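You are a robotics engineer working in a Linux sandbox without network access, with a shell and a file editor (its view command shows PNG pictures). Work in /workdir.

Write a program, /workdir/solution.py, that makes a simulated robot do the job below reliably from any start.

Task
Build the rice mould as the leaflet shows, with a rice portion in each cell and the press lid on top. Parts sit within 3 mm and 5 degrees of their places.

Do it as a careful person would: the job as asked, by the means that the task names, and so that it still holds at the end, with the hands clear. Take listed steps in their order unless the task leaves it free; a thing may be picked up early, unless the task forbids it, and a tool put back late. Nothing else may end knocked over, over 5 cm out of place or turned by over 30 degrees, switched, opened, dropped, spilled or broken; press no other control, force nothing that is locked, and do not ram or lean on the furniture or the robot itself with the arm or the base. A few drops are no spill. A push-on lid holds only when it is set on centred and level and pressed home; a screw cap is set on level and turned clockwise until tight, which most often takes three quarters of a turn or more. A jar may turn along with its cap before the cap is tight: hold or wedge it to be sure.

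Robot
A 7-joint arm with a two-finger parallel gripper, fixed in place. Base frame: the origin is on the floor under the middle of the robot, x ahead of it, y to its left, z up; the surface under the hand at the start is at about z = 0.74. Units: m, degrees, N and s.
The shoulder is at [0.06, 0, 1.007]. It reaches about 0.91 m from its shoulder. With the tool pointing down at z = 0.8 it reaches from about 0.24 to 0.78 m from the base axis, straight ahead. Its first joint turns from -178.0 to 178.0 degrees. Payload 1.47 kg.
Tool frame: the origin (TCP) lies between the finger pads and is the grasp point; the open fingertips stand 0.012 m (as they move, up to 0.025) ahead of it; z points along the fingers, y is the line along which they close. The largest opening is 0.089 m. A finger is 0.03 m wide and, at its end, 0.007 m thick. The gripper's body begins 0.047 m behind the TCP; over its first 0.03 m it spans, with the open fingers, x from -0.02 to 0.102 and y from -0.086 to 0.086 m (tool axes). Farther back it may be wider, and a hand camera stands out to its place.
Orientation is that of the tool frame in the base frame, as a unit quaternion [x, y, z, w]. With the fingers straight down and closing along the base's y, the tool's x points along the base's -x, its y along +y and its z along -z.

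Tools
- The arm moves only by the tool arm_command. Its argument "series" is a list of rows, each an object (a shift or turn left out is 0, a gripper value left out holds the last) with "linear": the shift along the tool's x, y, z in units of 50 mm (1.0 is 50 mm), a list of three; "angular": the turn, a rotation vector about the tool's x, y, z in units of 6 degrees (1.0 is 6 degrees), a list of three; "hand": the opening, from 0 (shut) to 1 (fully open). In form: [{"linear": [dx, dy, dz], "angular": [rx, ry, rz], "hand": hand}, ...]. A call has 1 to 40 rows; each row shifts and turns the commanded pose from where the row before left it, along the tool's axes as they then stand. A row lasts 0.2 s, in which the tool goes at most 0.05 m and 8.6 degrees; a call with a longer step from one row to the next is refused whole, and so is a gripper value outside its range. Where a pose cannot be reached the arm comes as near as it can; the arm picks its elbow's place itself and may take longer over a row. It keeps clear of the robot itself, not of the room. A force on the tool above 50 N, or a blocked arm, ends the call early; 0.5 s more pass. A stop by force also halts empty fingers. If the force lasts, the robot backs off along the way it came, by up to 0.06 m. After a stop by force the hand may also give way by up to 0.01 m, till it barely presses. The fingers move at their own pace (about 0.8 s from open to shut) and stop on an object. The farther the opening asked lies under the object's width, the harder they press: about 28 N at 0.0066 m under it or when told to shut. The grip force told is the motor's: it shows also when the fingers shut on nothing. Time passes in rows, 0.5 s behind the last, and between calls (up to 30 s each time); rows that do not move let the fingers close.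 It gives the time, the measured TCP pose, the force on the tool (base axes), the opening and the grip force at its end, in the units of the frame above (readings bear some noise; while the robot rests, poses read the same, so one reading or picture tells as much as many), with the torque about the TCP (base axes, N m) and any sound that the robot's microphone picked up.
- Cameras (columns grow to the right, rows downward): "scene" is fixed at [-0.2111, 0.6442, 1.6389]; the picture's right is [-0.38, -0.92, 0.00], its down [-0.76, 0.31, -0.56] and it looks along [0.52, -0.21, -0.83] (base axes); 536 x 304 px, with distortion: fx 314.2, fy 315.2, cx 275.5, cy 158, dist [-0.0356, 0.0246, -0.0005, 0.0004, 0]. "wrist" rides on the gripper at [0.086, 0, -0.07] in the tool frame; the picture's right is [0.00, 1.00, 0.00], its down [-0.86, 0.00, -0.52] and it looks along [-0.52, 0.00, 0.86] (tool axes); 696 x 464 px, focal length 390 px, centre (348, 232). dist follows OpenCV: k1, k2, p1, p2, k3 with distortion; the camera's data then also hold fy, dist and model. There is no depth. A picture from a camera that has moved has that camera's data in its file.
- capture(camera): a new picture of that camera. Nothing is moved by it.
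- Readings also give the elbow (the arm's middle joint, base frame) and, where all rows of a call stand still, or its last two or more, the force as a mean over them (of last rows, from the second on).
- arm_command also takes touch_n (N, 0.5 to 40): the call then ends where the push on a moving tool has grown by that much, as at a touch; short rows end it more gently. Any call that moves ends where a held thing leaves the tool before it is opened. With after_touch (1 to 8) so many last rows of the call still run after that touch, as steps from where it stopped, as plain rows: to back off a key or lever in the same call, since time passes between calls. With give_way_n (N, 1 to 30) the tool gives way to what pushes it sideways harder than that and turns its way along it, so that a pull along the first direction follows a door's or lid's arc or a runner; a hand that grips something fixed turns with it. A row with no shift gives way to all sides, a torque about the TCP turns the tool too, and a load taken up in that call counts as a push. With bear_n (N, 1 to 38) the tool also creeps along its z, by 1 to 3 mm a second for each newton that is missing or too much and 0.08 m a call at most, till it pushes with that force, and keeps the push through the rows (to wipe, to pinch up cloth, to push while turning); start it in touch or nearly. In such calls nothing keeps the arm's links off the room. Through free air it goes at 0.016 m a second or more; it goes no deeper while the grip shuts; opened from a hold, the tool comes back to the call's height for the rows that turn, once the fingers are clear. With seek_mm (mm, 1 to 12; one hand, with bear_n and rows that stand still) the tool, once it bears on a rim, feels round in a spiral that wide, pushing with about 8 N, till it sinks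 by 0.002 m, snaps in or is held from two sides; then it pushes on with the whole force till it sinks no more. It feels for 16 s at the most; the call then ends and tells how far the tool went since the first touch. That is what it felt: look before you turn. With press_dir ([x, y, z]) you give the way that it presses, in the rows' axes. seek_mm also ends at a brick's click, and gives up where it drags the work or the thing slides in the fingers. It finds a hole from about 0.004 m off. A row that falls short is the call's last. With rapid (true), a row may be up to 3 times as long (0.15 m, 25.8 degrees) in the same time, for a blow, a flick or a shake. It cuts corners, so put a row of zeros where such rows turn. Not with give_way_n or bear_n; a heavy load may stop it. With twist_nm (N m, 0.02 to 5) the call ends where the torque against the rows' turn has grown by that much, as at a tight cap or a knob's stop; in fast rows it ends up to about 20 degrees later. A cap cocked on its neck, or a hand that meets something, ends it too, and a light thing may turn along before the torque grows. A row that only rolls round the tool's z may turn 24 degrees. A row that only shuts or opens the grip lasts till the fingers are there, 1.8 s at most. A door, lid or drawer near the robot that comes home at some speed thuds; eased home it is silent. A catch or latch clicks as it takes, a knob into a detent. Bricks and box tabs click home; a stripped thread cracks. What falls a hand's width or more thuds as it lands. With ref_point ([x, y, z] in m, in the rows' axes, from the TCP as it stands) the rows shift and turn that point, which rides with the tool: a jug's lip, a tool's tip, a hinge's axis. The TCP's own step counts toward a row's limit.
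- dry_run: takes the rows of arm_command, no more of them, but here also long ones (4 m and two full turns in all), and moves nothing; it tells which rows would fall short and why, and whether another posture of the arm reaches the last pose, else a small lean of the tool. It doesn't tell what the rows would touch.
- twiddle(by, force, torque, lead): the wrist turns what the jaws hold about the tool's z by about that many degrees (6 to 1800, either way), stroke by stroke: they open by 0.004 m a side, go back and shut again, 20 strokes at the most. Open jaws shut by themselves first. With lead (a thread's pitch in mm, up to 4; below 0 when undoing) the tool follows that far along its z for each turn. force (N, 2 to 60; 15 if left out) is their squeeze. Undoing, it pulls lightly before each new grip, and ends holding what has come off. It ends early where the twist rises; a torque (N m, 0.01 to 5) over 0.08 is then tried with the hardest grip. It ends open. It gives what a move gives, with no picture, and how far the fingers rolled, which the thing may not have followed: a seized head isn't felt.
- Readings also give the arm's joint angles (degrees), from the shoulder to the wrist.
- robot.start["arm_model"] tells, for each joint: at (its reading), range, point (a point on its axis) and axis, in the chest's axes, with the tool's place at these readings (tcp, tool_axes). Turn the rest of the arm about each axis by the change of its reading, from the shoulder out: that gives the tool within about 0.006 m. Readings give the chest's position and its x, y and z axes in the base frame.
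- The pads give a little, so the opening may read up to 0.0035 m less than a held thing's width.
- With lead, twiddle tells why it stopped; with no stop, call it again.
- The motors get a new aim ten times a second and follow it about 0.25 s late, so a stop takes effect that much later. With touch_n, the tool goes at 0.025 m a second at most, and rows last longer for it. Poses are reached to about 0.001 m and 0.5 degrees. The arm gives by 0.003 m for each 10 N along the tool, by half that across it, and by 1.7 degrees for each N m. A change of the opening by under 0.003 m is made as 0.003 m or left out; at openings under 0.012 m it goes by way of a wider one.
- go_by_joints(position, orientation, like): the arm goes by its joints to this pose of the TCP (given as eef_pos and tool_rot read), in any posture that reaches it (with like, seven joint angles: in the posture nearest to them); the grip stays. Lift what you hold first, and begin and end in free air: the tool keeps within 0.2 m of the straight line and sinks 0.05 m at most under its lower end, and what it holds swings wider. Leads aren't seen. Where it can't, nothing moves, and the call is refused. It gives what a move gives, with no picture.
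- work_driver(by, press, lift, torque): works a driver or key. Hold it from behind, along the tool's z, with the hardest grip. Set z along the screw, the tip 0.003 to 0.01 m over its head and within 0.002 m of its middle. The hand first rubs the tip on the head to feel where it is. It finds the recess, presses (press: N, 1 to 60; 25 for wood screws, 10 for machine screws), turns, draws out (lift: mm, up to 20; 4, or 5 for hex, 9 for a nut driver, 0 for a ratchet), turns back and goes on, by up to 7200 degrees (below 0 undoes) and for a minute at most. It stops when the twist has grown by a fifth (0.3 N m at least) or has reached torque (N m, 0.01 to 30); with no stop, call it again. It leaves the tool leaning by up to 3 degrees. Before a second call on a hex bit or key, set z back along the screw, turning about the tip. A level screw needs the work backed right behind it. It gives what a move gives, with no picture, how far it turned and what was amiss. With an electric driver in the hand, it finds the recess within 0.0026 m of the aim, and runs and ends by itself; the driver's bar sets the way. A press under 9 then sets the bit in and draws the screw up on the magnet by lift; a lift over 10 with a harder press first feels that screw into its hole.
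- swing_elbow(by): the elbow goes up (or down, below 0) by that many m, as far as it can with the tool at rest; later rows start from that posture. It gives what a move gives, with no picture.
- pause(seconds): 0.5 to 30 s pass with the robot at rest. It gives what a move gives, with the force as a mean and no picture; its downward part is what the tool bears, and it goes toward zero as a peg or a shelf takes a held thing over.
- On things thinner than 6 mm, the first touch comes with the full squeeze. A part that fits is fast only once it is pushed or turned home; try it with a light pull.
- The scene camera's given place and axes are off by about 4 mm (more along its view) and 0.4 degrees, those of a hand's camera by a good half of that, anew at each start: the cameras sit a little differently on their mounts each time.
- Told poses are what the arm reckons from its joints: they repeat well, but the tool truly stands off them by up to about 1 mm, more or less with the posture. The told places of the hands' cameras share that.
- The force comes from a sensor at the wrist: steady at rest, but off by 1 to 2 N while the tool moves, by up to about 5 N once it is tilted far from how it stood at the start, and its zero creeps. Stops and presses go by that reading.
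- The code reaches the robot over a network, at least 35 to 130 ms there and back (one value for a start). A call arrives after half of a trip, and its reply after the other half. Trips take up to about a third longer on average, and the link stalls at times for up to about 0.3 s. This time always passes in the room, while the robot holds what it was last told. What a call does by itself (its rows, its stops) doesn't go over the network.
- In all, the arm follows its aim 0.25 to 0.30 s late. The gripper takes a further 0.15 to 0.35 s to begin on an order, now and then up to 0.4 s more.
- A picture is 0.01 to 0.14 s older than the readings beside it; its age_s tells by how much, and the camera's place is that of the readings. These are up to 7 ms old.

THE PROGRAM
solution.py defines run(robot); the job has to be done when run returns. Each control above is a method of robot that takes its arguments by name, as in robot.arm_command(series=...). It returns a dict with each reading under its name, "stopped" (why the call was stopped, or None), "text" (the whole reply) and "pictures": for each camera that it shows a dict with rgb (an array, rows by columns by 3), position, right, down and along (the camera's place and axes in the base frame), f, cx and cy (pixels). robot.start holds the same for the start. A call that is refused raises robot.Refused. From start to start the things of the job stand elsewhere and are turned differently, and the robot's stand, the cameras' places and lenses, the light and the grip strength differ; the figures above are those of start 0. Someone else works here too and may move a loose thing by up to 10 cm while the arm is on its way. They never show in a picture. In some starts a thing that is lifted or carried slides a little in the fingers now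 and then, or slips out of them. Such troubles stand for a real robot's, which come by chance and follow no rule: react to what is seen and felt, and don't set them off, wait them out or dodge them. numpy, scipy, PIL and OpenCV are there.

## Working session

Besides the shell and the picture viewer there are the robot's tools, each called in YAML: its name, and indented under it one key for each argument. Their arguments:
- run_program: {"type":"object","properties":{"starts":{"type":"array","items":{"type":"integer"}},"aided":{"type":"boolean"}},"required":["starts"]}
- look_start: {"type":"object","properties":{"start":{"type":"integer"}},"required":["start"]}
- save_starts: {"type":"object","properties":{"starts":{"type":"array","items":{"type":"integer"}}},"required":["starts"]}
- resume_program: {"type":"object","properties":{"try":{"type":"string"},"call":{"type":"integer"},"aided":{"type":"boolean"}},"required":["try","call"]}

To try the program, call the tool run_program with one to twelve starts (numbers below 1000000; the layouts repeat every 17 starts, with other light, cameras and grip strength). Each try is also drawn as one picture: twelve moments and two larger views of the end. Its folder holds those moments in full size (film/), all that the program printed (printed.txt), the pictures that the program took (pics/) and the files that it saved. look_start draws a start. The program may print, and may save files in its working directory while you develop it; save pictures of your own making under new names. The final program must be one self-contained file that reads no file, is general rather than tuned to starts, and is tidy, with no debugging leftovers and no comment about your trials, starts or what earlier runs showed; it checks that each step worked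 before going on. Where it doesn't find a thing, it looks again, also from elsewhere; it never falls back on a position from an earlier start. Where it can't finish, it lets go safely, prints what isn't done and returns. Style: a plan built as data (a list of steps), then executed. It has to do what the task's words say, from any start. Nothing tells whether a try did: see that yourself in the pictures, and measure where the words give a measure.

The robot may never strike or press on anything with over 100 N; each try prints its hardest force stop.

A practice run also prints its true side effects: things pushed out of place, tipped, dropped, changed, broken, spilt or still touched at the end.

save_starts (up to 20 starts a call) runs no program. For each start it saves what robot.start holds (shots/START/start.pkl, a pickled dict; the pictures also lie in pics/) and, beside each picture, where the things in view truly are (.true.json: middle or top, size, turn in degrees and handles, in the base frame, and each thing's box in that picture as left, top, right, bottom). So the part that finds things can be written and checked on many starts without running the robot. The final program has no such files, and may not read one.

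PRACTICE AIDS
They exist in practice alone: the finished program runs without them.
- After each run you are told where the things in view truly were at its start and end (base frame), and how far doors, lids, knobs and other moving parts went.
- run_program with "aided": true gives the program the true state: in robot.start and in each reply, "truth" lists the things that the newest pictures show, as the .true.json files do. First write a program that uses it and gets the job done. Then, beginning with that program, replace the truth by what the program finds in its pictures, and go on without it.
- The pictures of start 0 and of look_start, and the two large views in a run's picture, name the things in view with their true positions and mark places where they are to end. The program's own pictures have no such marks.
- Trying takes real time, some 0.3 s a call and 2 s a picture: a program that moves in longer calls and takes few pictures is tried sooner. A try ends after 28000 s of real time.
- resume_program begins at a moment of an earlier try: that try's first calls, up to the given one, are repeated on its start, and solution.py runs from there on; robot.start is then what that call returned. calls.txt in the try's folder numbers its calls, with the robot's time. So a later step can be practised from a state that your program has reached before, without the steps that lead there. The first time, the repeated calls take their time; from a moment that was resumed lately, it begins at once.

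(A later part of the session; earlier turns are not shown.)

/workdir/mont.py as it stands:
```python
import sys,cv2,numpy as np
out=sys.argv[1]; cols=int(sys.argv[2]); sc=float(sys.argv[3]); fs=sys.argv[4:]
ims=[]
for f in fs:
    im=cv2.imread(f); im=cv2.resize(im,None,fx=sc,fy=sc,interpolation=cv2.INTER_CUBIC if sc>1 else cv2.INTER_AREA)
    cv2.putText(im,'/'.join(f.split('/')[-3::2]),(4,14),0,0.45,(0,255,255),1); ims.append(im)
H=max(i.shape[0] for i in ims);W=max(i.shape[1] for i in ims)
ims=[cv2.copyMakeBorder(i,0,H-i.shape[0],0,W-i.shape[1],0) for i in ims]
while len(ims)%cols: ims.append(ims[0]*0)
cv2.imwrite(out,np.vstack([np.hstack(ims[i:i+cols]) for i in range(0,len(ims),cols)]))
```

run_program:
  starts: [20,21,22,23,24,25,26,27,28,29,30,31]
  aided: true

```text
start 20: the program ran to its end; ended at 437 s after 316 calls; force stops 0; side effects: none; picture: runs/014_start20/film.png
truly, at the start (base frame, m): mould base middle [0.493, -0.064, 0.753], turned 10.0 degrees; slotted wall middle [0.716, 0.339, 0.765], turned -90.0 degrees; slotted wall middle [0.615, 0.339, 0.765], turned 74.0 degrees; divider middle [0.457, 0.39, 0.772], turned -77.0 degrees; divider middle [0.466, 0.355, 0.772], turned -77.0 degrees; divider middle [0.474, 0.32, 0.772], turned -77.0 degrees; divider middle [0.482, 0.285, 0.772], turned -77.0 degrees; divider middle [0.491, 0.25, 0.772], turned -77.0 degrees; divider middle [0.499, 0.215, 0.772], turned -77.0 degrees; rice portion middle [0.537, -0.236, 0.76], turned -91.0 degrees; rice portion middle [0.536, -0.306, 0.76], turned -91.0 degrees; rice portion middle [0.535, -0.376, 0.76], turned -91.0 degrees; rice portion middle [0.618, -0.272, 0.76], turned -91.0 degrees; rice portion middle [0.617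, -0.342, 0.76], turned -91.0 degrees; press lid middle [0.585, 0.105, 0.764], turned -10.0 degrees; red tray middle [0.577, -0.307, 0.745], turned -91.0 degrees
truly, at the end (base frame, m): mould base middle [0.493, -0.064, 0.753], turned 10.0 degrees; slotted wall middle [0.499, -0.098, 0.781], turned -170.0 degrees; slotted wall middle [0.487, -0.03, 0.781], turned 10.0 degrees; press lid middle [0.493, -0.065, 0.824], turned 9.0 degrees; red tray middle [0.577, -0.307, 0.745], turned -91.0 degrees; divider rack middle [0.478, 0.302, 0.751], turned -77.0 degrees

start 21: the program ran to its end; ended at 188 s after 125 calls; force stops 0; side effects: md divider is still touched; picture: runs/014_start21/film.png
truly, at the start (base frame, m): mould base middle [0.433, 0.116, 0.753], turned 175.0 degrees; slotted wall middle [0.683, 0.365, 0.765], turned -113.0 degrees; slotted wall middle [0.575, 0.341, 0.765], turned 91.0 degrees; divider middle [0.495, 0.478, 0.772], turned -109.0 degrees; divider middle [0.483, 0.444, 0.772], turned -109.0 degrees; divider middle [0.471, 0.41, 0.772], turned -109.0 degrees; divider middle [0.46, 0.376, 0.772], turned -109.0 degrees; divider middle [0.448, 0.342, 0.772], turned -109.0 degrees; divider middle [0.436, 0.308, 0.772], turned -109.0 degrees; rice portion middle [0.538, -0.165, 0.76], turned -86.0 degrees; rice portion middle [0.543, -0.234, 0.76], turned -86.0 degrees; rice portion middle [0.548, -0.304, 0.76], turned -86.0 degrees; rice portion middle [0.622, -0.193, 0.76], turned -86.0 degrees; rice portion middle [0.627, -0.263, 0.76], turned -86.0 degrees; press lid middle [0.682, 0.059, 0.764], turned -79.0 degrees; divider rack middle [0.466, 0.393, 0.751], turned -109.0 degrees
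truly, at the end (base frame, m): mould base middle [0.433, 0.116, 0.753], turned 175.0 degrees; slotted wall middle [0.429, 0.081, 0.781], turned 175.0 degrees; slotted wall middle [0.435, 0.153, 0.781], turned -5.0 degrees; divider middle [0.495, 0.477, 0.772], turned -109.0 degrees; divider middle [0.483, 0.443, 0.772], turned -109.0 degrees; divider middle [0.471, 0.409, 0.772], turned -109.0 degrees; divider middle [0.459, 0.375, 0.772], turned -109.0 degrees; divider middle [0.373, 0.102, 1.0], turned -72.0 degrees; divider middle [0.547, 0.105, 0.786], turned -5.0 degrees; rice portion middle [0.538, -0.165, 0.76], turned -86.0 degrees; rice portion middle [0.543, -0.234, 0.76], turned -86.0 degrees; rice portion middle [0.548, -0.304, 0.76], turned -86.0 degrees; rice portion middle [0.622, -0.193, 0.76], turned -86.0 degrees; rice portion middle [0.627, -0.263, 0.76], turned -86.0 degrees; press lid middle [0.682, 0.059, 0.764], turned -79.0 degrees; divider rack middle [0.465, 0.392, 0.751], turned -109.0 degrees

start 22: the program ran to its end; ended at 206 s after 142 calls; force stops 0; side effects: none; picture: runs/014_start22/film.png
truly, at the start (base frame, m): mould base middle [0.46, 0.059, 0.753], turned -94.0 degrees; slotted wall middle [0.593, 0.335, 0.765], turned -87.0 degrees; slotted wall middle [0.659, 0.336, 0.765], turned 76.0 degrees; divider middle [0.348, 0.458, 0.772], turned -82.0 degrees; divider middle [0.353, 0.422, 0.772], turned -82.0 degrees; divider middle [0.358, 0.386, 0.772], turned -82.0 degrees; divider middle [0.363, 0.351, 0.772], turned -82.0 degrees; divider middle [0.368, 0.315, 0.772], turned -82.0 degrees; divider middle [0.373, 0.279, 0.772], turned -82.0 degrees; rice portion middle [0.389, -0.196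, 0.76], turned -87.0 degrees; rice portion middle [0.393, -0.266, 0.76], turned -87.0 degrees; rice portion middle [0.396, -0.336, 0.76], turned -87.0 degrees; rice portion middle [0.473, -0.227, 0.76], turned -87.0 degrees; rice portion middle [0.476, -0.297, 0.76], turned -87.0 degrees; press lid middle [0.616, -0.055, 0.764], turned -79.0 degrees; divider rack middle [0.36, 0.369, 0.751], turned -82.0 degrees
truly, at the end (base frame, m): mould base middle [0.46, 0.059, 0.753], turned -94.0 degrees; slotted wall middle [0.496, 0.056, 0.781], turned -94.0 degrees; slotted wall middle [0.425, 0.061, 0.781], turned 86.0 degrees; divider middle [0.349, 0.456, 0.772], turned -83.0 degrees; divider middle [0.354, 0.42, 0.772], turned -83.0 degrees; divider middle [0.358, 0.385, 0.772], turned -83.0 degrees; divider middle [0.459, 0.035, 0.786], turned -94.0 degrees; divider middle [0.469, 0.174, 0.786], turned -94.0 degrees; divider middle [0.452, -0.056, 0.786], turned -95.0 degrees; rice portion middle [0.389, -0.196, 0.76], turned -87.0 degrees; rice portion middle [0.393, -0.266, 0.76], turned -87.0 degrees; rice portion middle [0.396, -0.336, 0.76], turned -87.0 degrees; rice portion middle [0.473, -0.227, 0.76], turned -87.0 degrees; rice portion middle [0.476, -0.297, 0.76], turned -87.0 degrees; press lid middle [0.616, -0.055, 0.764], turned -79.0 degrees; divider rack middle [0.361, 0.366, 0.751], turned -83.0 degrees

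start 23: the program ran to its end; ended at 340 s after 209 calls; force stops 0; side effects: none; picture: runs/014_start23/film.png
truly, at the start (base frame, m): mould base middle [0.534, 0.026, 0.753], turned -22.0 degrees; slotted wall middle [0.853, 0.356, 0.765], turned -112.0 degrees; slotted wall middle [0.735, 0.375, 0.765], turned 89.0 degrees; divider middle [0.602, 0.425, 0.772], turned -127.0 degrees; divider middle [0.58, 0.396, 0.772], turned -127.0 degrees; divider middle [0.559, 0.367, 0.772], turned -127.0 degrees; divider middle [0.538, 0.338, 0.772], turned -127.0 degrees; divider middle [0.516, 0.309, 0.772], turned -127.0 degrees; divider middle [0.495, 0.28, 0.772], turned -127.0 degrees; rice portion middle [0.667, -0.174, 0.76], turned -110.0 degrees; rice portion middle [0.642, -0.24, 0.76], turned -110.0 degrees; rice portion middle [0.618, -0.305, 0.76], turned -110.0 degrees; rice portion middle [0.731, -0.235, 0.76], turned -110.0 degrees; rice portion middle [0.707, -0.301, 0.76], turned -110.0 degrees; press lid middle [0.785, 0.081, 0.764], turned -82.0 degrees; red tray middle [0.681, -0.254, 0.745], turned -110.0 degrees
truly, at the end (base frame, m): mould base middle [0.534, 0.026, 0.753], turned -22.0 degrees; slotted wall middle [0.521, -0.007, 0.781], turned 158.0 degrees; slotted wall middle [0.548, 0.059, 0.781], turned -22.0 degrees; divider middle [0.471, 0.051, 0.786], turned -22.0 degrees; divider middle [0.598, -0.001, 0.786], turned -23.0 degrees; divider middle [0.513, 0.034, 0.786], turned -22.0 degrees; divider middle [0.556, 0.017, 0.786], turned -22.0 degrees; divider middle [0.428, 0.069, 0.786], turned -22.0 degrees; divider middle [0.64, -0.018, 0.786], turned -22.0 degrees; rice portion middle [0.667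, -0.174, 0.76], turned -110.0 degrees; rice portion middle [0.66, -0.215, 0.76], turned -106.0 degrees; rice portion middle [0.618, -0.305, 0.76], turned -110.0 degrees; rice portion middle [0.731, -0.235, 0.76], turned -110.0 degrees; rice portion middle [0.707, -0.301, 0.76], turned -110.0 degrees; press lid middle [0.785, 0.081, 0.764], turned -82.0 degrees; red tray middle [0.681, -0.254, 0.745], turned -110.0 degrees

start 24: the program ran to its end; ended at 348 s after 237 calls; force stops 0; side effects: none; picture: runs/014_start24/film.png
truly, at the start (base frame, m): mould base middle [0.59, 0.057, 0.753], turned 12.0 degrees; slotted wall middle [0.632, 0.408, 0.765], turned -84.0 degrees; slotted wall middle [0.587, 0.359, 0.765], turned 92.0 degrees; divider middle [0.509, 0.46, 0.772], turned -107.0 degrees; divider middle [0.498, 0.425, 0.772], turned -107.0 degrees; divider middle [0.488, 0.391, 0.772], turned -107.0 degrees; divider middle [0.477, 0.356, 0.772], turned -107.0 degrees; divider middle [0.466, 0.322, 0.772], turned -107.0 degrees; divider middle [0.455, 0.288, 0.772], turned -107.0 degrees; rice portion middle [0.516, -0.163, 0.76], turned -63.0 degrees; rice portion middle [0.547, -0.226, 0.76], turned -63.0 degrees; rice portion middle [0.578, -0.289, 0.76], turned -63.0 degrees; rice portion middle [0.605, -0.158, 0.76], turned -63.0 degrees; rice portion middle [0.636, -0.221, 0.76], turned -63.0 degrees; press lid middle [0.723, 0.342, 0.764], turned 84.0 degrees; divider rack middle [0.482, 0.374, 0.751], turned -107.0 degrees
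truly, at the end (base frame, m): mould base middle [0.59, 0.057, 0.753], turned 12.0 degrees; slotted wall middle [0.598, 0.022, 0.781], turned -168.0 degrees; slotted wall middle [0.583, 0.091, 0.781], turned 12.0 degrees; divider middle [0.658, 0.071, 0.786], turned -168.0 degrees; divider middle [0.523, 0.043, 0.786], turned -168.0 degrees; divider middle [0.613, 0.062, 0.786], turned -168.0 degrees; divider middle [0.568, 0.052, 0.786], turned -168.0 degrees; rice portion middle [0.545, 0.046, 0.782], turned -167.0 degrees; rice portion middle [0.578, -0.289, 0.76], turned -63.0 degrees; rice portion middle [0.549, -0.195, 0.76], turned -63.0 degrees; rice portion middle [0.636, -0.221, 0.76], turned -63.0 degrees; press lid middle [0.723, 0.342, 0.764], turned 84.0 degrees; red tray middle [0.584, -0.208, 0.745], turned -63.0 degrees; mould leaflet middle [0.916, 0.017, 0.873], turned -92.0 degrees

start 25: the program ran to its end; ended at 440 s after 327 calls; force stops 0; side effects: none; picture: runs/014_start25/film.png
truly, at the start (base frame, m): mould base middle [0.392, -0.055, 0.753], turned 65.0 degrees; slotted wall middle [0.625, 0.248, 0.765], turned -93.0 degrees; slotted wall middle [0.582, 0.275, 0.765], turned 90.0 degrees; divider middle [0.435, 0.326, 0.772], turned -88.0 degrees; divider middle [0.437, 0.29, 0.772], turned -88.0 degrees; divider middle [0.438, 0.254, 0.772], turned -88.0 degrees; divider middle [0.439, 0.218, 0.772], turned -88.0 degrees; divider middle [0.441, 0.182, 0.772], turned -88.0 degrees; divider middle [0.442, 0.146, 0.772], turned -88.0 degrees; rice portion middle [0.415, -0.308, 0.76], turned -103.0 degrees; rice portion middle [0.399, -0.377, 0.76], turned -103.0 degrees; rice portion middle [0.382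, -0.445, 0.76], turned -103.0 degrees; rice portion middle [0.486, -0.362, 0.76], turned -103.0 degrees; rice portion middle [0.47, -0.43, 0.76], turned -103.0 degrees; press lid middle [0.608, -0.087, 0.764], turned -107.0 degrees; red tray middle [0.438, -0.386, 0.745], turned -103.0 degrees
truly, at the end (base frame, m): mould base middle [0.392, -0.055, 0.753], turned 65.0 degrees; slotted wall middle [0.423, -0.07, 0.781], turned -115.0 degrees; slotted wall middle [0.36, -0.04, 0.781], turned 65.0 degrees; divider middle [0.441, 0.05, 0.786], turned -115.0 degrees; press lid middle [0.392, -0.055, 0.824], turned -115.0 degrees; red tray middle [0.438, -0.386, 0.745], turned -103.0 degrees; divider rack middle [0.439, 0.235, 0.751], turned -88.0 degrees

start 26: the program crashed; ended at 158 s after 95 calls; force stops 0; side effects: md wall is still touched; picture: runs/014_start26/film.png
truly, at the start (base frame, m): mould base middle [0.671, -0.049, 0.753], turned -100.0 degrees; slotted wall middle [0.893, 0.226, 0.765], turned -88.0 degrees; slotted wall middle [0.811, 0.294, 0.765], turned 68.0 degrees; divider middle [0.662, 0.341, 0.772], turned -96.0 degrees; divider middle [0.659, 0.305, 0.772], turned -96.0 degrees; divider middle [0.655, 0.269, 0.772], turned -96.0 degrees; divider middle [0.651, 0.234, 0.772], turned -96.0 degrees; divider middle [0.647, 0.198, 0.772], turned -96.0 degrees; divider middle [0.644, 0.162, 0.772], turned -96.0 degrees; rice portion middle [0.545, -0.293, 0.76], turned -87.0 degrees; rice portion middle [0.548, -0.363, 0.76], turned -87.0 degrees; rice portion middle [0.552, -0.433, 0.76], turned -87.0 degrees; rice portion middle [0.628, -0.324, 0.76], turned -87.0 degrees; rice portion middle [0.632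, -0.394, 0.76], turned -87.0 degrees; press lid middle [0.86, -0.074, 0.764], turned -95.0 degrees; divider rack middle [0.653, 0.251, 0.751], turned -96.0 degrees
truly, at the end (base frame, m): mould base middle [0.671, -0.049, 0.753], turned -100.0 degrees; slotted wall middle [0.657, 0.16, 0.849], turned -88.0 degrees; slotted wall middle [0.706, -0.056, 0.781], turned -100.0 degrees; divider middle [0.651, 0.234, 0.772], turned -96.0 degrees; divider middle [0.647, 0.198, 0.772], turned -96.0 degrees; divider middle [0.644, 0.162, 0.772], turned -96.0 degrees; rice portion middle [0.545, -0.293, 0.76], turned -87.0 degrees; rice portion middle [0.548, -0.363, 0.76], turned -87.0 degrees; rice portion middle [0.552, -0.433, 0.76], turned -87.0 degrees; rice portion middle [0.628, -0.324, 0.76], turned -87.0 degrees; rice portion middle [0.632, -0.394, 0.76], turned -87.0 degrees; press lid middle [0.86, -0.074, 0.764], turned -95.0 degrees; divider rack middle [0.653, 0.251, 0.751], turned -96.0 degrees
0.012 27.9 T(-1.4 -0.9 -0.7 yaw 0 tilt 0)
 114.0   held 1.00 [-0.19 0.00 0.13 | -0.00 -0.73 0.04] T(-1.5 -0.9 -0.8 yaw 0 tilt 0)
 114.0   track [1.] [-0.00 -0.11 0.00 | 0.00 0.00 -0.05]
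 117.9   seat 0 [0.20 -0.50 -0.02 | 0.19 0.33 -0.03] [-0.2, 1.2, 0.4] [-0.16, -0.03, 0.03]
 122.6 aim off [0.83 0.39 0.23 | 0.24 -0.07 -0.02]
 122.6   check 1.00 [0.39 0.65 0.83 | 0.01 0.11 -0.02]
 122.6   placed T(-0.4 0.2 0.0 yaw 0 tilt 0)
 122.6 == wall 2
 122.6 grasp wall r 0.863 0 6 40 0.0
 131.2 aim off [-0.32 0.71 -0.63 | -0.11 -0.06 0.23]
 131.2   confirm 0.97 0 0.99 [0.04 1.34 0.00 | 0.00 0.00 0.00] T(-0.8 -1.1 0.0 yaw 0 tilt 0)
 131.2   TRUTH [('ed wall', [0.893, 0.226, 0.765], -88.0, 0), ('ed wall', [0.706, -0.056, 0.781], -100.0, 0)]
 138.7 survey {'wall': [1.0]}
 138.7 TROUBLE the wall is not where it was
 138.7 grasp wall r 0.863 0 6 40 0.0
 147.5   confirm 0.99 2 1.00 [0.75 1.05 0.00 | 0.00 0.00 -0.07] T(-0.8 -0.9 0.0 yaw 0 tilt 0)
 153.4   grip 0.012 28.4 [1.4, -1.4, -0.1] [-0.76 -0.25 0.24 | -0.18 0.06 0.11]
Traceback (most recent call last):
  File "solution.py", line 1318, in run
    step(bench, *arguments)
    ~~~~^^^^^^^^^^^^^^^^^^^
  File "solution.py", line 1302, in build
    put(bench)
    ~~~^^^^^^^
  File "solution.py", line 1222, in put
    bench.fly(pose(level(0, 0, 0, yaw_of(tool))[:3, :3] @ (ahead, aside, height)) @ tool)
    ~~~~~~~~~^^^^^^^^^^^^^^^^^^^^^^^^^^^^^^^^^^^^^^^^^^^^^^^^^^^^^^^^^^^^^^^^^^^^^^^^^^^^
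  File "solution.py", line 921, in fly
    arm.swing(self.drawn_in(self.above(target)))
    ~~~~~~~~~^^^^^^^^^^^^^^^^^^^^^^^^^^^^^^^^^^^
  File "solution.py", line 826, in swing
    self.reading = self.robot.go_by_joints(position=target[:3, 3].tolist(), like=angles.tolist(),
                   ~~~~~~~~~~~~~~~~~~~~~~~^^^^^^^^^^^^^^^^^^^^^^^^^^^^^^^^^^^^^^^^^^^^^^^^^^^^^^^
Refused: it found no way there; nothing moved

start 27: the program ran to its end; ended at 205 s after 140 calls; force stops 0; side effects: none; picture: runs/014_start27/film.png
truly, at the start (base frame, m): mould base middle [0.526, -0.09, 0.753], turned -50.0 degrees; slotted wall middle [0.766, 0.162, 0.765], turned -93.0 degrees; slotted wall middle [0.718, 0.193, 0.765], turned 88.0 degrees; divider middle [0.512, 0.285, 0.772], turned -61.0 degrees; divider middle [0.53, 0.253, 0.772], turned -61.0 degrees; divider middle [0.548, 0.222, 0.772], turned -61.0 degrees; divider middle [0.565, 0.19, 0.772], turned -61.0 degrees; divider middle [0.583, 0.159, 0.772], turned -61.0 degrees; divider middle [0.601, 0.128, 0.772], turned -61.0 degrees; rice portion middle [0.555, -0.38, 0.76], turned -74.0 degrees; rice portion middle [0.575, -0.448, 0.76], turned -74.0 degrees; rice portion middle [0.594, -0.515, 0.76], turned -74.0 degrees; rice portion middle [0.644, -0.391, 0.76], turned -74.0 degrees; rice portion middle [0.663, -0.458, 0.76], turned -74.0 degrees; press lid middle [0.815, -0.126, 0.764], turned -101.0 degrees; divider rack middle [0.556, 0.206, 0.751], turned -61.0 degrees
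truly, at the end (base frame, m): mould base middle [0.526, -0.09, 0.753], turned -50.0 degrees; slotted wall middle [0.499, -0.113, 0.781], turned 130.0 degrees; slotted wall middle [0.553, -0.067, 0.781], turned -50.0 degrees; divider middle [0.54, -0.108, 0.786], turned -50.0 degrees; divider middle [0.599, -0.178, 0.786], turned -50.0 degrees; divider middle [0.451, -0.002, 0.786], turned -50.0 degrees; divider middle [0.565, 0.193, 0.772], turned -61.0 degrees; divider middle [0.583, 0.159, 0.772], turned -61.0 degrees; divider middle [0.601, 0.128, 0.772], turned -61.0 degrees; rice portion middle [0.555, -0.38, 0.76], turned -74.0 degrees; rice portion middle [0.575, -0.448, 0.76], turned -74.0 degrees; rice portion middle [0.594, -0.515, 0.76], turned -74.0 degrees; rice portion middle [0.644, -0.391, 0.76], turned -74.0 degrees; rice portion middle [0.663, -0.458, 0.76], turned -74.0 degrees; press lid middle [0.815, -0.126, 0.764], turned -101.0 degrees; divider rack middle [0.556, 0.206, 0.751], turned -61.0 degrees

start 28: the program ran to its end; ended at 338 s after 229 calls; force stops 0; side effects: none; picture: runs/014_start28/film.png
truly, at the start (base frame, m): mould base middle [0.487, -0.025, 0.753], turned -175.0 degrees; slotted wall middle [0.708, 0.245, 0.765], turned -85.0 degrees; slotted wall middle [0.654, 0.198, 0.765], turned 85.0 degrees; divider middle [0.554, 0.3, 0.772], turned -107.0 degrees; divider middle [0.544, 0.266, 0.772], turned -107.0 degrees; divider middle [0.533, 0.231, 0.772], turned -107.0 degrees; divider middle [0.523, 0.197, 0.772], turned -107.0 degrees; divider middle [0.513, 0.162, 0.772], turned -107.0 degrees; divider middle [0.503, 0.128, 0.772], turned -107.0 degrees; rice portion middle [0.588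, -0.328, 0.76], turned -92.0 degrees; rice portion middle [0.586, -0.398, 0.76], turned -92.0 degrees; rice portion middle [0.584, -0.468, 0.76], turned -92.0 degrees; rice portion middle [0.669, -0.365, 0.76], turned -92.0 degrees; rice portion middle [0.667, -0.435, 0.76], turned -92.0 degrees; press lid middle [0.751, -0.095, 0.764], turned -111.0 degrees; divider rack middle [0.528, 0.214, 0.751], turned -107.0 degrees
truly, at the end (base frame, m): mould base middle [0.487, -0.025, 0.753], turned -175.0 degrees; slotted wall middle [0.49, -0.06, 0.781], turned -175.0 degrees; slotted wall middle [0.484, 0.01, 0.781], turned 5.0 degrees; divider middle [0.555, -0.018, 0.786], turned -174.0 degrees; divider middle [0.601, -0.015, 0.786], turned -175.0 degrees; rice portion middle [0.593, -0.315, 0.76], turned 88.0 degrees; rice portion middle [0.584, -0.468, 0.76], turned -92.0 degrees; rice portion middle [0.669, -0.365, 0.76], turned -92.0 degrees; rice portion middle [0.667, -0.435, 0.76], turned -92.0 degrees; press lid middle [0.751, -0.095, 0.764], turned -111.0 degrees; red tray middle [0.627, -0.399, 0.745], turned -92.0 degrees

start 29: the program ran to its end; ended at 71 s after 45 calls; force stops 0; side effects: none; picture: runs/014_start29/film.png
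truly, at the start (base frame, m): mould base middle [0.513, 0.063, 0.753], turned -95.0 degrees; slotted wall middle [0.637, 0.331, 0.765], turned -97.0 degrees; slotted wall middle [0.585, 0.365, 0.765], turned 90.0 degrees; divider middle [0.396, 0.43, 0.772], turned -57.0 degrees; divider middle [0.416, 0.4, 0.772], turned -57.0 degrees; divider middle [0.436, 0.37, 0.772], turned -57.0 degrees; divider middle [0.456, 0.34, 0.772], turned -57.0 degrees; divider middle [0.476, 0.31, 0.772], turned -57.0 degrees; divider middle [0.495, 0.28, 0.772], turned -57.0 degrees; rice portion middle [0.463, -0.183, 0.76], turned -83.0 degrees; rice portion middle [0.472, -0.252, 0.76], turned -83.0 degrees; rice portion middle [0.481, -0.322, 0.76], turned -83.0 degrees; rice portion middle [0.548, -0.207, 0.76], turned -83.0 degrees; rice portion middle [0.557, -0.276, 0.76], turned -83.0 degrees; press lid middle [0.71, -0.03, 0.764], turned 90.0 degrees; divider rack middle [0.446, 0.355, 0.751], turned -57.0 degrees
truly, at the end (base frame, m): mould base middle [0.513, 0.063, 0.753], turned -95.0 degrees; slotted wall middle [0.637, 0.331, 0.765], turned -97.0 degrees; slotted wall middle [0.585, 0.365, 0.765], turned 90.0 degrees; divider middle [0.396, 0.43, 0.772], turned -57.0 degrees; divider middle [0.416, 0.4, 0.772], turned -57.0 degrees; divider middle [0.436, 0.37, 0.772], turned -57.0 degrees; divider middle [0.456, 0.34, 0.772], turned -57.0 degrees; divider middle [0.476, 0.31, 0.772], turned -57.0 degrees; divider middle [0.495, 0.28, 0.772], turned -57.0 degrees; rice portion middle [0.463, -0.183, 0.76], turned -83.0 degrees; rice portion middle [0.472, -0.252, 0.76], turned -83.0 degrees; rice portion middle [0.481, -0.322, 0.76], turned -83.0 degrees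; press lid middle [0.71, -0.03, 0.764], turned 90.0 degrees; divider rack middle [0.446, 0.355, 0.751], turned -57.0 degrees

start 30: the program ran to its end; ended at 442 s after 320 calls; force stops 0; side effects: none; picture: runs/014_start30/film.png
truly, at the start (base frame, m): mould base middle [0.585, 0.058, 0.753], turned -92.0 degrees; slotted wall middle [0.738, 0.395, 0.765], turned -61.0 degrees; slotted wall middle [0.627, 0.375, 0.765], turned 85.0 degrees; divider middle [0.512, 0.432, 0.772], turned -79.0 degrees; divider middle [0.518, 0.396, 0.772], turned -79.0 degrees; divider middle [0.525, 0.361, 0.772], turned -79.0 degrees; divider middle [0.532, 0.325, 0.772], turned -79.0 degrees; divider middle [0.538, 0.29, 0.772], turned -79.0 degrees; divider middle [0.545, 0.255, 0.772], turned -79.0 degrees; rice portion middle [0.494, -0.222, 0.76], turned -81.0 degrees; rice portion middle [0.505, -0.291, 0.76], turned -81.0 degrees; rice portion middle [0.515, -0.36, 0.76], turned -81.0 degrees; rice portion middle [0.581, -0.244, 0.76], turned -81.0 degrees; rice portion middle [0.591, -0.313, 0.76], turned -81.0 degrees; press lid middle [0.739, 0.005, 0.764], turned -100.0 degrees; divider rack middle [0.528, 0.343, 0.751], turned -79.0 degrees
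truly, at the end (base frame, m): mould base middle [0.585, 0.058, 0.753], turned -92.0 degrees; slotted wall middle [0.622, 0.056, 0.781], turned -92.0 degrees; slotted wall middle [0.55, 0.059, 0.781], turned 88.0 degrees; divider middle [0.58, -0.057, 0.786], turned -92.0 degrees; press lid middle [0.585, 0.058, 0.824], turned -92.0 degrees; red tray middle [0.545, -0.285, 0.745], turned -81.0 degrees; mould leaflet middle [0.979, 0.006, 0.873], turned -90.0 degrees; divider rack middle [0.529, 0.34, 0.751], turned -80.0 degrees

start 31: the program ran to its end; ended at 85 s after 56 calls; force stops 0; side effects: none; picture: runs/014_start31/film.png
truly, at the start (base frame, m): mould base middle [0.6, -0.054, 0.753], turned -79.0 degrees; slotted wall middle [0.741, 0.18, 0.765], turned -98.0 degrees; slotted wall middle [0.636, 0.293, 0.765], turned 86.0 degrees; divider middle [0.538, 0.347, 0.772], turned -87.0 degrees; divider middle [0.54, 0.311, 0.772], turned -87.0 degrees; divider middle [0.542, 0.275, 0.772], turned -87.0 degrees; divider middle [0.544, 0.239, 0.772], turned -87.0 degrees; divider middle [0.546, 0.203, 0.772], turned -87.0 degrees; divider middle [0.548, 0.167, 0.772], turned -87.0 degrees; rice portion middle [0.551, -0.314, 0.76], turned -93.0 degrees; rice portion middle [0.548, -0.384, 0.76], turned -93.0 degrees; rice portion middle [0.544, -0.454, 0.76], turned -93.0 degrees; rice portion middle [0.631, -0.353, 0.76], turned -93.0 degrees; rice portion middle [0.628, -0.422, 0.76], turned -93.0 degrees; press lid middle [0.758, -0.096, 0.764], turned -93.0 degrees
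truly, at the end (base frame, m): mould base middle [0.6, -0.054, 0.753], turned -79.0 degrees; slotted wall middle [0.741, 0.18, 0.765], turned -98.0 degrees; slotted wall middle [0.634, -0.047, 0.781], turned -79.0 degrees; divider middle [0.538, 0.347, 0.772], turned -87.0 degrees; divider middle [0.54, 0.311, 0.772], turned -87.0 degrees; divider middle [0.542, 0.275, 0.772], turned -87.0 degrees; divider middle [0.544, 0.239, 0.772], turned -87.0 degrees; divider middle [0.546, 0.203, 0.772], turned -87.0 degrees; divider middle [0.548, 0.167, 0.772], turned -87.0 degrees; rice portion middle [0.551, -0.314, 0.76], turned -93.0 degrees; rice portion middle [0.548, -0.384, 0.76], turned -93.0 degrees; rice portion middle [0.544, -0.454, 0.76], turned -93.0 degrees; rice portion middle [0.631, -0.353, 0.76], turned -93.0 degrees; rice portion middle [0.628, -0.422, 0.76], turned -93.0 degrees; press lid middle [0.758, -0.096, 0.764], turned -93.0 degrees; divider rack middle [0.543, 0.257, 0.751], turned -87.0 degrees
```

```bash
cd /workdir; for s in 21 22 23 24 27 28 29 31; do echo "--- $s"; grep -v '^ *$' runs/014_start$s/printed.txt | grep -v "aim off" | tail -7 | cut -c1-330 | sed 's/  *$//; s/; the commanded pose is now the measured one//'; done
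```

```text
--- 21
 183.6   inhand 0.0039 25.2 T(-6.6 0.1 13.8 yaw -0 tilt 0)
 183.6   held 1.00 [0.21 0.05 -0.48 | 0.00 -0.00 0.06] T(-6.8 0.0 14.3 yaw -0 tilt 0)
 183.6   track [0.98 0.99 0.  ] [-0.63 3.05 0.00 | 0.00 0.00 -0.07] [-0.25 0.13 0.00 | 0.00 0.00 0.01] [-1.02 5.97 0.00 | 0.00 0.00 -0.16]
 183.6   track [0.98 0.99 0.  ] [-0.63 3.05 0.00 | 0.00 0.00 -0.07] [-0.25 0.13 0.00 | 0.00 0.00 0.01] [-1.02 5.97 0.00 | 0.00 0.00 -0.16]
 187.5 survey {'base': [1.0]}
 187.5 TROUBLE the base is not where it was
Not done: divider 2
--- 22
 189.2 grasp divider r 0.489 0 0 0 0.0
 195.3   confirm 1.00 2 0.99 [2.19 0.89 0.00 | 0.00 0.00 -1.07] T(0.1 0.7 0.0 yaw 0 tilt 0)
 200.6   grip 0.004 25.0 [0.3, 0.1, 0.0] [0.03 -0.20 0.22 | -0.11 -0.01 -0.13]
 201.4 TROUBLE the divider is not in the fingers
 201.4 LOST divider [0.35780303 0.3856794  0.82178434] from base [0.317 0.129 0.056]
 205.5   TRUTH [('divider', [0.349, 0.456, 0.772], -83.0, 0), ('divider', [0.354, 0.42, 0.772], -83.0, 0), ('divider', [0.358, 0.385, 0.772], -83.0, 0), ('divider', [0.459, 0.035, 0.786], -94.0, 0), ('divider', [0.469, 0.174, 0.786], -94.0, 0), ('divider', [0.452, -0.056, 0.786], -95.0, 0), ('er rack', [0.361, 0.366, 0.751], -83
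DROPPED
--- 23
 333.3 grasp rice r 0.631 0 0 0 0.0
 335.6   confirm rice 0 [0.00 0.00 0.00 | 0.00 0.00 -0.00] T(-8.4 -30.1 0.0 yaw 2 tilt 0)
 335.6   TRUTH [('portion', [0.667, -0.174, 0.76], -110.0, 0), ('portion', [0.66, -0.215, 0.76], -106.0, 0), ('portion', [0.618, -0.305, 0.76], -110.0, 0), ('portion', [0.731, -0.235, 0.76], -110.0, 0), ('portion', [0.707, -0.301, 0.76], -110.0, 0)]
 339.6 survey {'rice': [0.98, 0.96, 0.96, 0.9, 0.9]}
 339.6 TROUBLE the rice is not where it was
 339.6 TROUBLE there is no way to take the rice
Not done: rice portion 1
--- 24
 332.1 grasp rice r 0.570 0 0 0 0.0
 337.6   confirm rice 1 [1.93 -1.56 0.00 | 0.00 0.00 -4.15] T(-0.6 -0.8 0.0 yaw -2 tilt 0)
 342.6   grip 0.0304 0.1 [0.1, 0.3, -0.1] [0.33 0.11 0.23 | 0.00 0.00 -0.19]
 343.5 TROUBLE the rice is not in the fingers
 343.5 LOST rice [ 0.60431757 -0.15866106  0.81477134] from base [-0.03  -0.213  0.049]
 348.1   TRUTH [('portion', [0.545, 0.046, 0.782], -167.0, 0), ('portion', [0.501, 0.037, 0.782], -168.0, 0), ('portion', [0.578, -0.289, 0.76], -63.0, 0), ('portion', [0.549, -0.195, 0.76], -63.0, 0), ('portion', [0.636, -0.221, 0.76], -63.0, 0)]
DROPPED
--- 27
 192.8   confirm 0.97 2 1.00 [1.58 2.61 0.00 | 0.00 0.00 0.88] T(-0.2 0.9 0.0 yaw -0 tilt 0)
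 198.3   grip 0.004 19.1 [-0.2, 0.7, -0.2] [0.33 -0.09 0.54 | 0.00 0.00 -0.03]
 200.3 STOPPED stopped in row 2: the held thing left the tool [0.5643, 0.1901, 0.8759] 0.0
 200.3 TROUBLE a move was stopped: stopped in row 2: the held thing left the tool
 200.3 LOST divider [0.56424468 0.19068571 0.87595751] from base [ 0.188 -0.211  0.11 ]
 204.7   TRUTH [('divider', [0.54, -0.108, 0.786], -50.0, 0), ('divider', [0.599, -0.178, 0.786], -50.0, 0), ('divider', [0.451, -0.002, 0.786], -50.0, 0), ('divider', [0.565, 0.193, 0.772], -61.0, 8), ('divider', [0.583, 0.159, 0.772], -61.0, 0), ('divider', [0.601, 0.128, 0.772], -61.0, 0), ('er rack', [0.556, 0.206, 0.751], -
DROPPED
--- 28
 319.1 grasp rice r 0.661 0 0 0 0.0
 324.9   confirm rice 1 [3.27 0.51 0.00 | 0.00 0.00 -2.86] T(-0.9 0.4 0.0 yaw -4 tilt 0)
 330.9   grip 0.03 0.1 [-0.3, 0.4, -0.3] [-0.20 -0.04 0.15 | -0.00 0.23 0.18]
 332.5 TROUBLE the rice is not in the fingers
 332.5 LOST rice [ 0.58473637 -0.39798605  0.81424526] from base [ 0.065 -0.381  0.048]
 337.6   TRUTH [('portion', [0.395, -0.033, 0.782], -175.0, 0), ('portion', [0.593, -0.315, 0.76], 88.0, 135), ('portion', [0.584, -0.468, 0.76], -92.0, 0), ('portion', [0.669, -0.365, 0.76], -92.0, 0), ('portion', [0.667, -0.435, 0.76], -92.0, 0)]
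DROPPED
--- 29
  59.8 TROUBLE the wall is not where it was
  59.8 grasp wall r 0.638 0 0 0 0.0
  65.9   confirm 0.92 0 0.99 [0.46 -0.44 0.00 | 0.00 0.00 -0.05] T(1.5 0.3 0.0 yaw 0 tilt 0)
  65.9   TRUTH [('ed wall', [0.637, 0.331, 0.765], -97.0, 0), ('ed wall', [0.585, 0.365, 0.765], 90.0, 0)]
  70.8 survey {'wall': [1.0, 1.0]}
  70.8 TROUBLE the wall is not where it was
Not done: wall 1
--- 31
  67.0 grasp wall r 0.704 0 0 0 0.0
  73.7   confirm 1.00 1 1.00 [-0.04 0.55 0.00 | 0.00 0.00 -0.03] T(-0.2 0.3 0.0 yaw 0 tilt 0)
  79.2   grip 0.0119 21.2 [0.3, -0.2, 0.2] [0.06 0.41 -0.76 | 0.18 0.31 -0.24]
  80.0 TROUBLE the wall is not in the fingers
  80.0 LOST wall [0.74033917 0.17973576 0.81255879] from base [ 0.201 -0.185  0.047]
  84.8   TRUTH [('ed wall', [0.741, 0.18, 0.765], -98.0, 0), ('ed wall', [0.634, -0.047, 0.781], -79.0, 0)]
DROPPED
```

```bash
cd /workdir && grep -h "swing res" runs/014*/printed.txt | cut -c1-250 | head; grep  "TROUBLE" runs/014*/printed.txt | grep -v "held thing" | cut -c10-120; for s in 20 25 30; do grep -v '^ *$' runs/014_start$s/printed.txt | grep -A14 "== press" | tail -9 | cut -c1-160;  done
```

```text
  35.7 swing res [1.05 1.72 0.19 | -0.17 -0.12 0.03] nt angles: [-28.3, -19.5, -0.7, 109.8, -0.4, 60.8, 0.1]|elbow: [0.0169, 0.0219, 1.3009]|chest position: [0.0001, -0.0002, 1.0071]|chest axes: [[1.0, -0.0001, 0.0], [0.0001, 1.0, 0.0], [0.0, 0.0, 1.
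 191.5 swing res [-1.48 -0.64 0.13 | -0.18 0.15 -0.23] : 25.6|joint angles: [-4.9, 5.0, -2.3, 126.9, 0.0, 48.1, 72.9]|elbow: [0.1381, -0.009, 1.2939]|chest position: [0.0001, -0.0001, 1.0071]|chest axes: [[1.0, 0.0, 0.0], [0.0, 1.0, 0.0], [0.0, 0.0, 
 220.4 swing res [0.89 1.26 0.63 | -0.16 -0.01 -0.00] int angles: [-11.8, -10.7, 0.0, 144.8, -0.1, 46.1, 68.3]|elbow: [0.0571, 0.001, 1.3051]|chest position: [0.0001, -0.0001, 1.0071]|chest axes: [[1.0, -0.0001, 0.0], [0.0001, 1.0, 0.0], [0.0, 0.0, 1
 235.9 swing res [-0.63 -1.36 -0.21 | 0.11 0.01 -0.03] .0|joint angles: [43.7, 22.5, 1.2, 105.5, -0.6, 51.9, 31.5]|elbow: [0.1749, 0.1121, 1.2577]|chest position: [0.0001, 0.0, 1.0071]|chest axes: [[1.0, 0.0003, 0.0], [-0.0003, 1.0, 0.0], [0.0, 0.0, 
  41.7 swing res [-1.38 1.23 -1.31 | 0.00 0.00 -0.14] e: 0.1|joint angles: [36.4, 30.1, 1.6, 91.7, -0.9, 58.2, -52.8]|elbow: [0.2138, 0.1149, 1.2341]|chest position: [0.0001, 0.0003, 1.0071]|chest axes: [[1.0, 0.0, 0.0], [0.0, 1.0, 0.0], [0.0, 0.0, 1
  42.5 swing res [2.29 -0.30 -0.23 | -0.08 0.08 -0.10] 0.1|joint angles: [35.3, 30.1, 1.7, 91.8, -1.0, 57.9, -55.3]|elbow: [0.216, 0.113, 1.2341]|chest position: [-0.0, 0.0002, 1.0069]|chest axes: [[1.0, 0.0003, 0.0], [-0.0003, 1.0, 0.0], [0.0, 0.0, 
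 143.9 swing res [1.33 1.04 -0.39 | -0.01 -0.23 0.01] t angles: [29.8, 2.7, -7.2, 129.8, 0.6, 47.7, 26.6]|elbow: [0.12, 0.0271, 1.2971]|chest position: [0.0001, 0.0001, 1.0069]|chest axes: [[1.0, -0.0001, -0.0001], [0.0001, 1.0, 0.0], [0.0001, 0.0, 1
  48.6 swing res [-0.26 -1.81 1.00 | -0.19 -0.03 -0.07] 0.1|joint angles: [19.4, 1.4, 7.0, 117.6, -1.3, 26.1, 1.3]|elbow: [0.114, 0.0259, 1.2989]|chest position: [0.0001, 0.0001, 1.007]|chest axes: [[1.0, 0.0001, 0.0], [-0.0001, 1.0, 0.0], [0.0, 0.0,
 128.5 swing res [-1.20 -1.44 -0.01 | 0.02 0.11 -0.05] joint angles: [37.2, 16.1, 1.4, 114.9, -0.5, 48.8, 56.2]|elbow: [0.164, 0.0809, 1.2738]|chest position: [-0.0001, 0.0003, 1.0071]|chest axes: [[1.0, 0.0002, 0.0], [-0.0002, 1.0, 0.0], [0.0, 0.0, 
 140.4 swing res [-1.67 0.05 -0.27 | -0.16 -0.02 0.01] rce: 22.7|joint angles: [8.0, 29.8, -0.8, 91.5, 0.5, 58.7, 85.0]|elbow: [0.25, 0.0259, 1.2349]|chest position: [-0.0001, 0.0002, 1.0071]|chest axes: [[1.0, 0.0, 0.0], [0.0, 1.0, 0.0], [0.0, 0.0, 
start21/printed.txt: 172.2 TROUBLE the divider does not go in
start21/printed.txt: 178.1 TROUBLE the base is not where it was
start21/printed.txt: 187.5 TROUBLE the base is not where it was
start22/printed.txt: 201.4 TROUBLE the divider is not in the fingers
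start23/printed.txt: 333.3 TROUBLE the fingers met something on their way to the rice
start23/printed.txt: 339.6 TROUBLE the rice is not where it was
start23/printed.txt: 339.6 TROUBLE there is no way to take the rice
start24/printed.txt: 343.5 TROUBLE the rice is not in the fingers
start25/printed.txt: 343.9 TROUBLE the rice is not where it was
start26/printed.txt: 138.7 TROUBLE the wall is not where it was
start28/printed.txt:  49.9 TROUBLE the wall is not where it was
start28/printed.txt: 332.5 TROUBLE the rice is not in the fingers
start29/printed.txt:  48.3 TROUBLE the wall is not where it was
start29/printed.txt:  59.8 TROUBLE the wall is not where it was
start29/printed.txt:  70.8 TROUBLE the wall is not where it was
start31/printed.txt:  80.0 TROUBLE the wall is not in the fingers
 397.9   held 0.97 [0.00 0.33 -0.21 | 0.02 -0.26 0.15] T(-0.6 -0.6 0.0 yaw 0 tilt 0)
 397.9   track [0.99 0.95 1.  ] [0.95 0.20 0.00 | 0.00 0.00 -0.00] [0.73 0.46 0.00 | 0.00 0.00 0.12] [1.16 -0.06 0.00 | 0.00 0.00 -0.13]
 404.2   seat 0 [0.27 -0.35 0.33 | 0.07 -0.02 0.03] [0.7, 0.0, -2.3] [-0.01, 0.05, 0.0]
 407.3   centre [1.88 -0.28 -0.18 | 0.07 -0.02 0.03] [-0.2  0.  -2.8]
 410.8   centre [-3.71 -0.81 0.19 | 0.07 -0.02 0.03] [ 2.2 -0.2 -2.4]
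 415.7   centre [-0.12 -7.67 -0.69 | -0.04 -0.03 -0.10] [ 0.8 -0.9 -2.7]
 421.2   centre [-0.43 8.00 0.20 | 0.19 -0.01 -0.10] [ 0.7  1.2 -2.7]
 428.6   check 0.91 [0.72 0.64 2.20 | 0.19 -0.13 0.03]
 428.6   placed T(-1.0 -0.3 0.0 yaw -1 tilt 0)
 402.1   track [1. 1. 1.] [-0.09 -0.64 0.00 | 0.00 0.00 -0.07] [0.34 -0.20 0.00 | 0.00 0.00 -0.06] [-0.52 -1.08 0.00 | 0.00 0.00 -0.08]
 407.6   seat 0 [0.47 0.32 -0.03 | 0.07 -0.19 -0.31] [-0.4, 0.2, -3.2] [-0.02, -0.03, 0.01]
 410.7   centre [3.11 0.30 -0.30 | 0.07 -0.19 -0.21] [-0.3  0.2 -3.4]
 413.8   centre [-2.57 0.19 -0.21 | 0.01 -0.09 -0.21] [ 0.9  0.4 -3.2]
 419.1   centre [0.09 -8.68 -0.61 | -0.09 -0.15 0.04] [ 0.1 -0.9 -3. ]
 424.6   centre [-0.22 7.47 -0.21 | 0.27 -0.06 0.04] [ 0.   1.6 -2.3]
 432.6   check 1.00 [0.19 0.08 0.96 | -0.05 -0.28 0.01]
 432.6   placed T(0.6 0.3 -0.0 yaw 0 tilt 0)
 439.9   TRUTH [('ld base', [0.392, -0.055, 0.753], 65.0, 0), ('ed wall', [0.423, -0.07, 0.781], -115.0, 0), ('ed wall', [0.36, -0.04, 0.781], 65.0, 0), ('ess l
 403.3   track [1. 1. 1.] [0.96 0.27 0.00 | 0.00 0.00 -0.09] [0.95 0.24 0.00 | 0.00 0.00 -0.02] [0.97 0.29 0.00 | 0.00 0.00 -0.16]
 408.9   seat 0 [-0.20 0.07 0.01 | -0.01 -0.08 0.17] [0.2, 0.2, -2.0] [-0.1, 0.04, 0.0]
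 412.3   centre [2.69 -0.06 -0.13 | -0.10 -0.32 0.25] [-0.9 -0.5 -3. ]
 416.0   centre [-2.70 0.08 0.68 | 0.07 -0.00 0.25] [ 1.4 -0.  -2.8]
 420.7   centre [-0.10 -6.94 -0.22 | -0.09 -0.16 -0.07] [ 0.2 -1.7 -2.9]
 426.5   centre [-0.41 8.89 -0.42 | 0.31 -0.09 -0.07] [ 0.2  0.9 -2.7]
 433.8 aim off [-0.77 -0.28 -0.50 | -0.01 -0.08 -0.07]
 433.8   check 0.85 [-0.76 -0.88 0.56 | 0.00 -0.04 0.07]
 433.8   placed T(0.7 -1.4 0.0 yaw 1 tilt 1)
```

```bash
cd /workdir && grep -v '^ *$' runs/014_start21/printed.txt | sed -n '/== wall 2/,$p' | grep -v "aim off\|swing res" | cut -c1-175 | head -34; ls runs/014_start21/pics/*wrist.png | tail -7 | tr '\n' ' '; python3 mont.py v/a.png 3 0.75 $(ls runs/014_start21/pics/*wrist.png | tail -7 | head -6)
```

```text
  69.0 == wall 2
  69.0 grasp wall r 0.721 0 6 0 0.0
  74.5   confirm 1.00 1 1.00 [-0.50 -0.47 0.00 | 0.00 0.00 0.00] T(0.0 1.0 0.0 yaw -0 tilt 0)
  80.0   grip 0.012 27.7 [-0.1, 0.3, -0.2] [0.00 0.08 -0.18 | -0.04 -0.12 -0.06]
  88.3   inhand 0.012 28.0 T(-1.1 0.7 0.0 yaw 0 tilt 0)
  88.3   held 0.82 [-0.49 0.13 1.19 | 0.00 1.75 0.09] T(0.2 0.6 -1.2 yaw 0 tilt 0)
  88.3   track [1.] [0.00 -1.09 0.00 | 0.00 0.00 -0.06] [-0.16 -0.20 0.00 | 0.00 0.00 0.24]
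  91.3   inhand 0.012 28.4 T(0.4 0.4 -1.1 yaw 0 tilt 2)
  91.3   held 1.00 [0.27 -0.14 -0.67 | 0.00 -1.35 -0.04] T(-0.5 0.6 -0.4 yaw 0 tilt 2)
  91.3   track [0.99] [0.00 0.27 0.00 | 0.00 0.00 0.14] [-0.15 0.80 0.00 | 0.00 0.00 0.23]
  95.3   seat 0 [0.59 0.69 -0.44 | -0.07 0.26 -0.03] [-0.4, 0.7, -0.9] [-0.08, -0.12, 0.02]
  99.5   check 1.00 [-0.57 0.41 0.68 | 0.01 0.12 -0.07]
  99.5   placed T(-0.3 1.2 0.0 yaw 0 tilt 0)
  99.5 == divider 1
  99.5 grasp divider r 0.486 0 0 0 0.0
 105.4   confirm 0.95 2 1.00 [1.94 -0.73 0.00 | 0.00 0.00 -0.20] T(-0.8 0.6 0.0 yaw -0 tilt 0)
 110.9   grip 0.0039 25.2 [-0.5, 0.0, 0.1] [-0.49 0.67 0.02 | 0.00 -0.00 0.00]
 117.8   inhand 0.0039 25.9 T(-0.3 0.4 -0.1 yaw 0 tilt 0)
 117.8   held 0.94 [0.38 -0.13 -1.54 | 0.00 -0.00 0.13] T(-0.7 0.5 1.4 yaw 0 tilt 0)
 117.8   track [1.   0.83 1.  ] [-0.09 0.71 0.00 | 0.00 0.00 -0.16] [-0.01 0.77 0.00 | 0.00 0.00 0.02] [-0.16 0.65 0.00 | 0.00 0.00 -0.34]
 124.8   seat 0 [-0.27 0.20 1.46 | -0.24 0.09 0.02] [-0.4, 0.1, 0.3] [-0.03, -0.03, -0.01]
 129.3   check 0.87 [-0.00 0.52 0.00 | 0.00 0.00 -0.17]
 129.3   placed T(-0.5 0.5 0.0 yaw 0 tilt 0)
 129.3 == divider 2
 129.3 grasp divider r 0.517 0 0 0 0.0
 135.5   confirm 0.92 2 1.00 [1.63 -0.38 0.00 | 0.00 0.00 -0.17] T(-0.9 0.2 0.0 yaw -0 tilt 0)
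 141.1   grip 0.0039 25.5 [-0.1, 0.0, 0.1] [0.73 0.52 -0.09 | -0.11 0.02 0.26]
 148.0   inhand 0.0039 25.5 T(1.4 1.1 -0.2 yaw -0 tilt 0)
 148.0   held 0.93 [7.39 0.38 -13.08 | -0.00 -0.01 -0.04] T(-6.0 0.7 12.8 yaw -0 tilt 0)
 148.0   track [1. 1. 1.] [-0.33 0.66 0.00 | 0.00 0.00 0.08] [-0.10 0.70 0.00 | 0.00 0.00 0.11] [-0.57 0.61 0.00 | 0.00 0.00 0.04]
 152.1   seat 0 [-0.24 0.12 -26.82 | 0.09 0.07 0.06] [-0.4, 0.0, 0.8] [0.02, 0.0, 0.01]
 159.1   seat 0.0015 [-0.28 -0.38 -26.82 | 0.24 -0.10 0.14] [-0.7, 0.0, 1.2] [0.04, -0.04, 0.01]
 171.4   seat 0.003 [0.79 0.43 -25.12 | 0.14 -0.50 -0.26] [-0.6, -0.3, 0.8] [0.01, -0.01, 0.02]
 172.2 TROUBLE the divider does not go in
runs/014_start21/pics/104_wrist.png runs/014_start21/pics/110_wrist.png runs/014_start21/pics/120_wrist.png runs/014_start21/pics/136_wrist.png runs/014_start21/pics/141_wrist.png runs/014_start21/pics/145_wrist.png runs/014_start21/pics/150_wrist.png 
```

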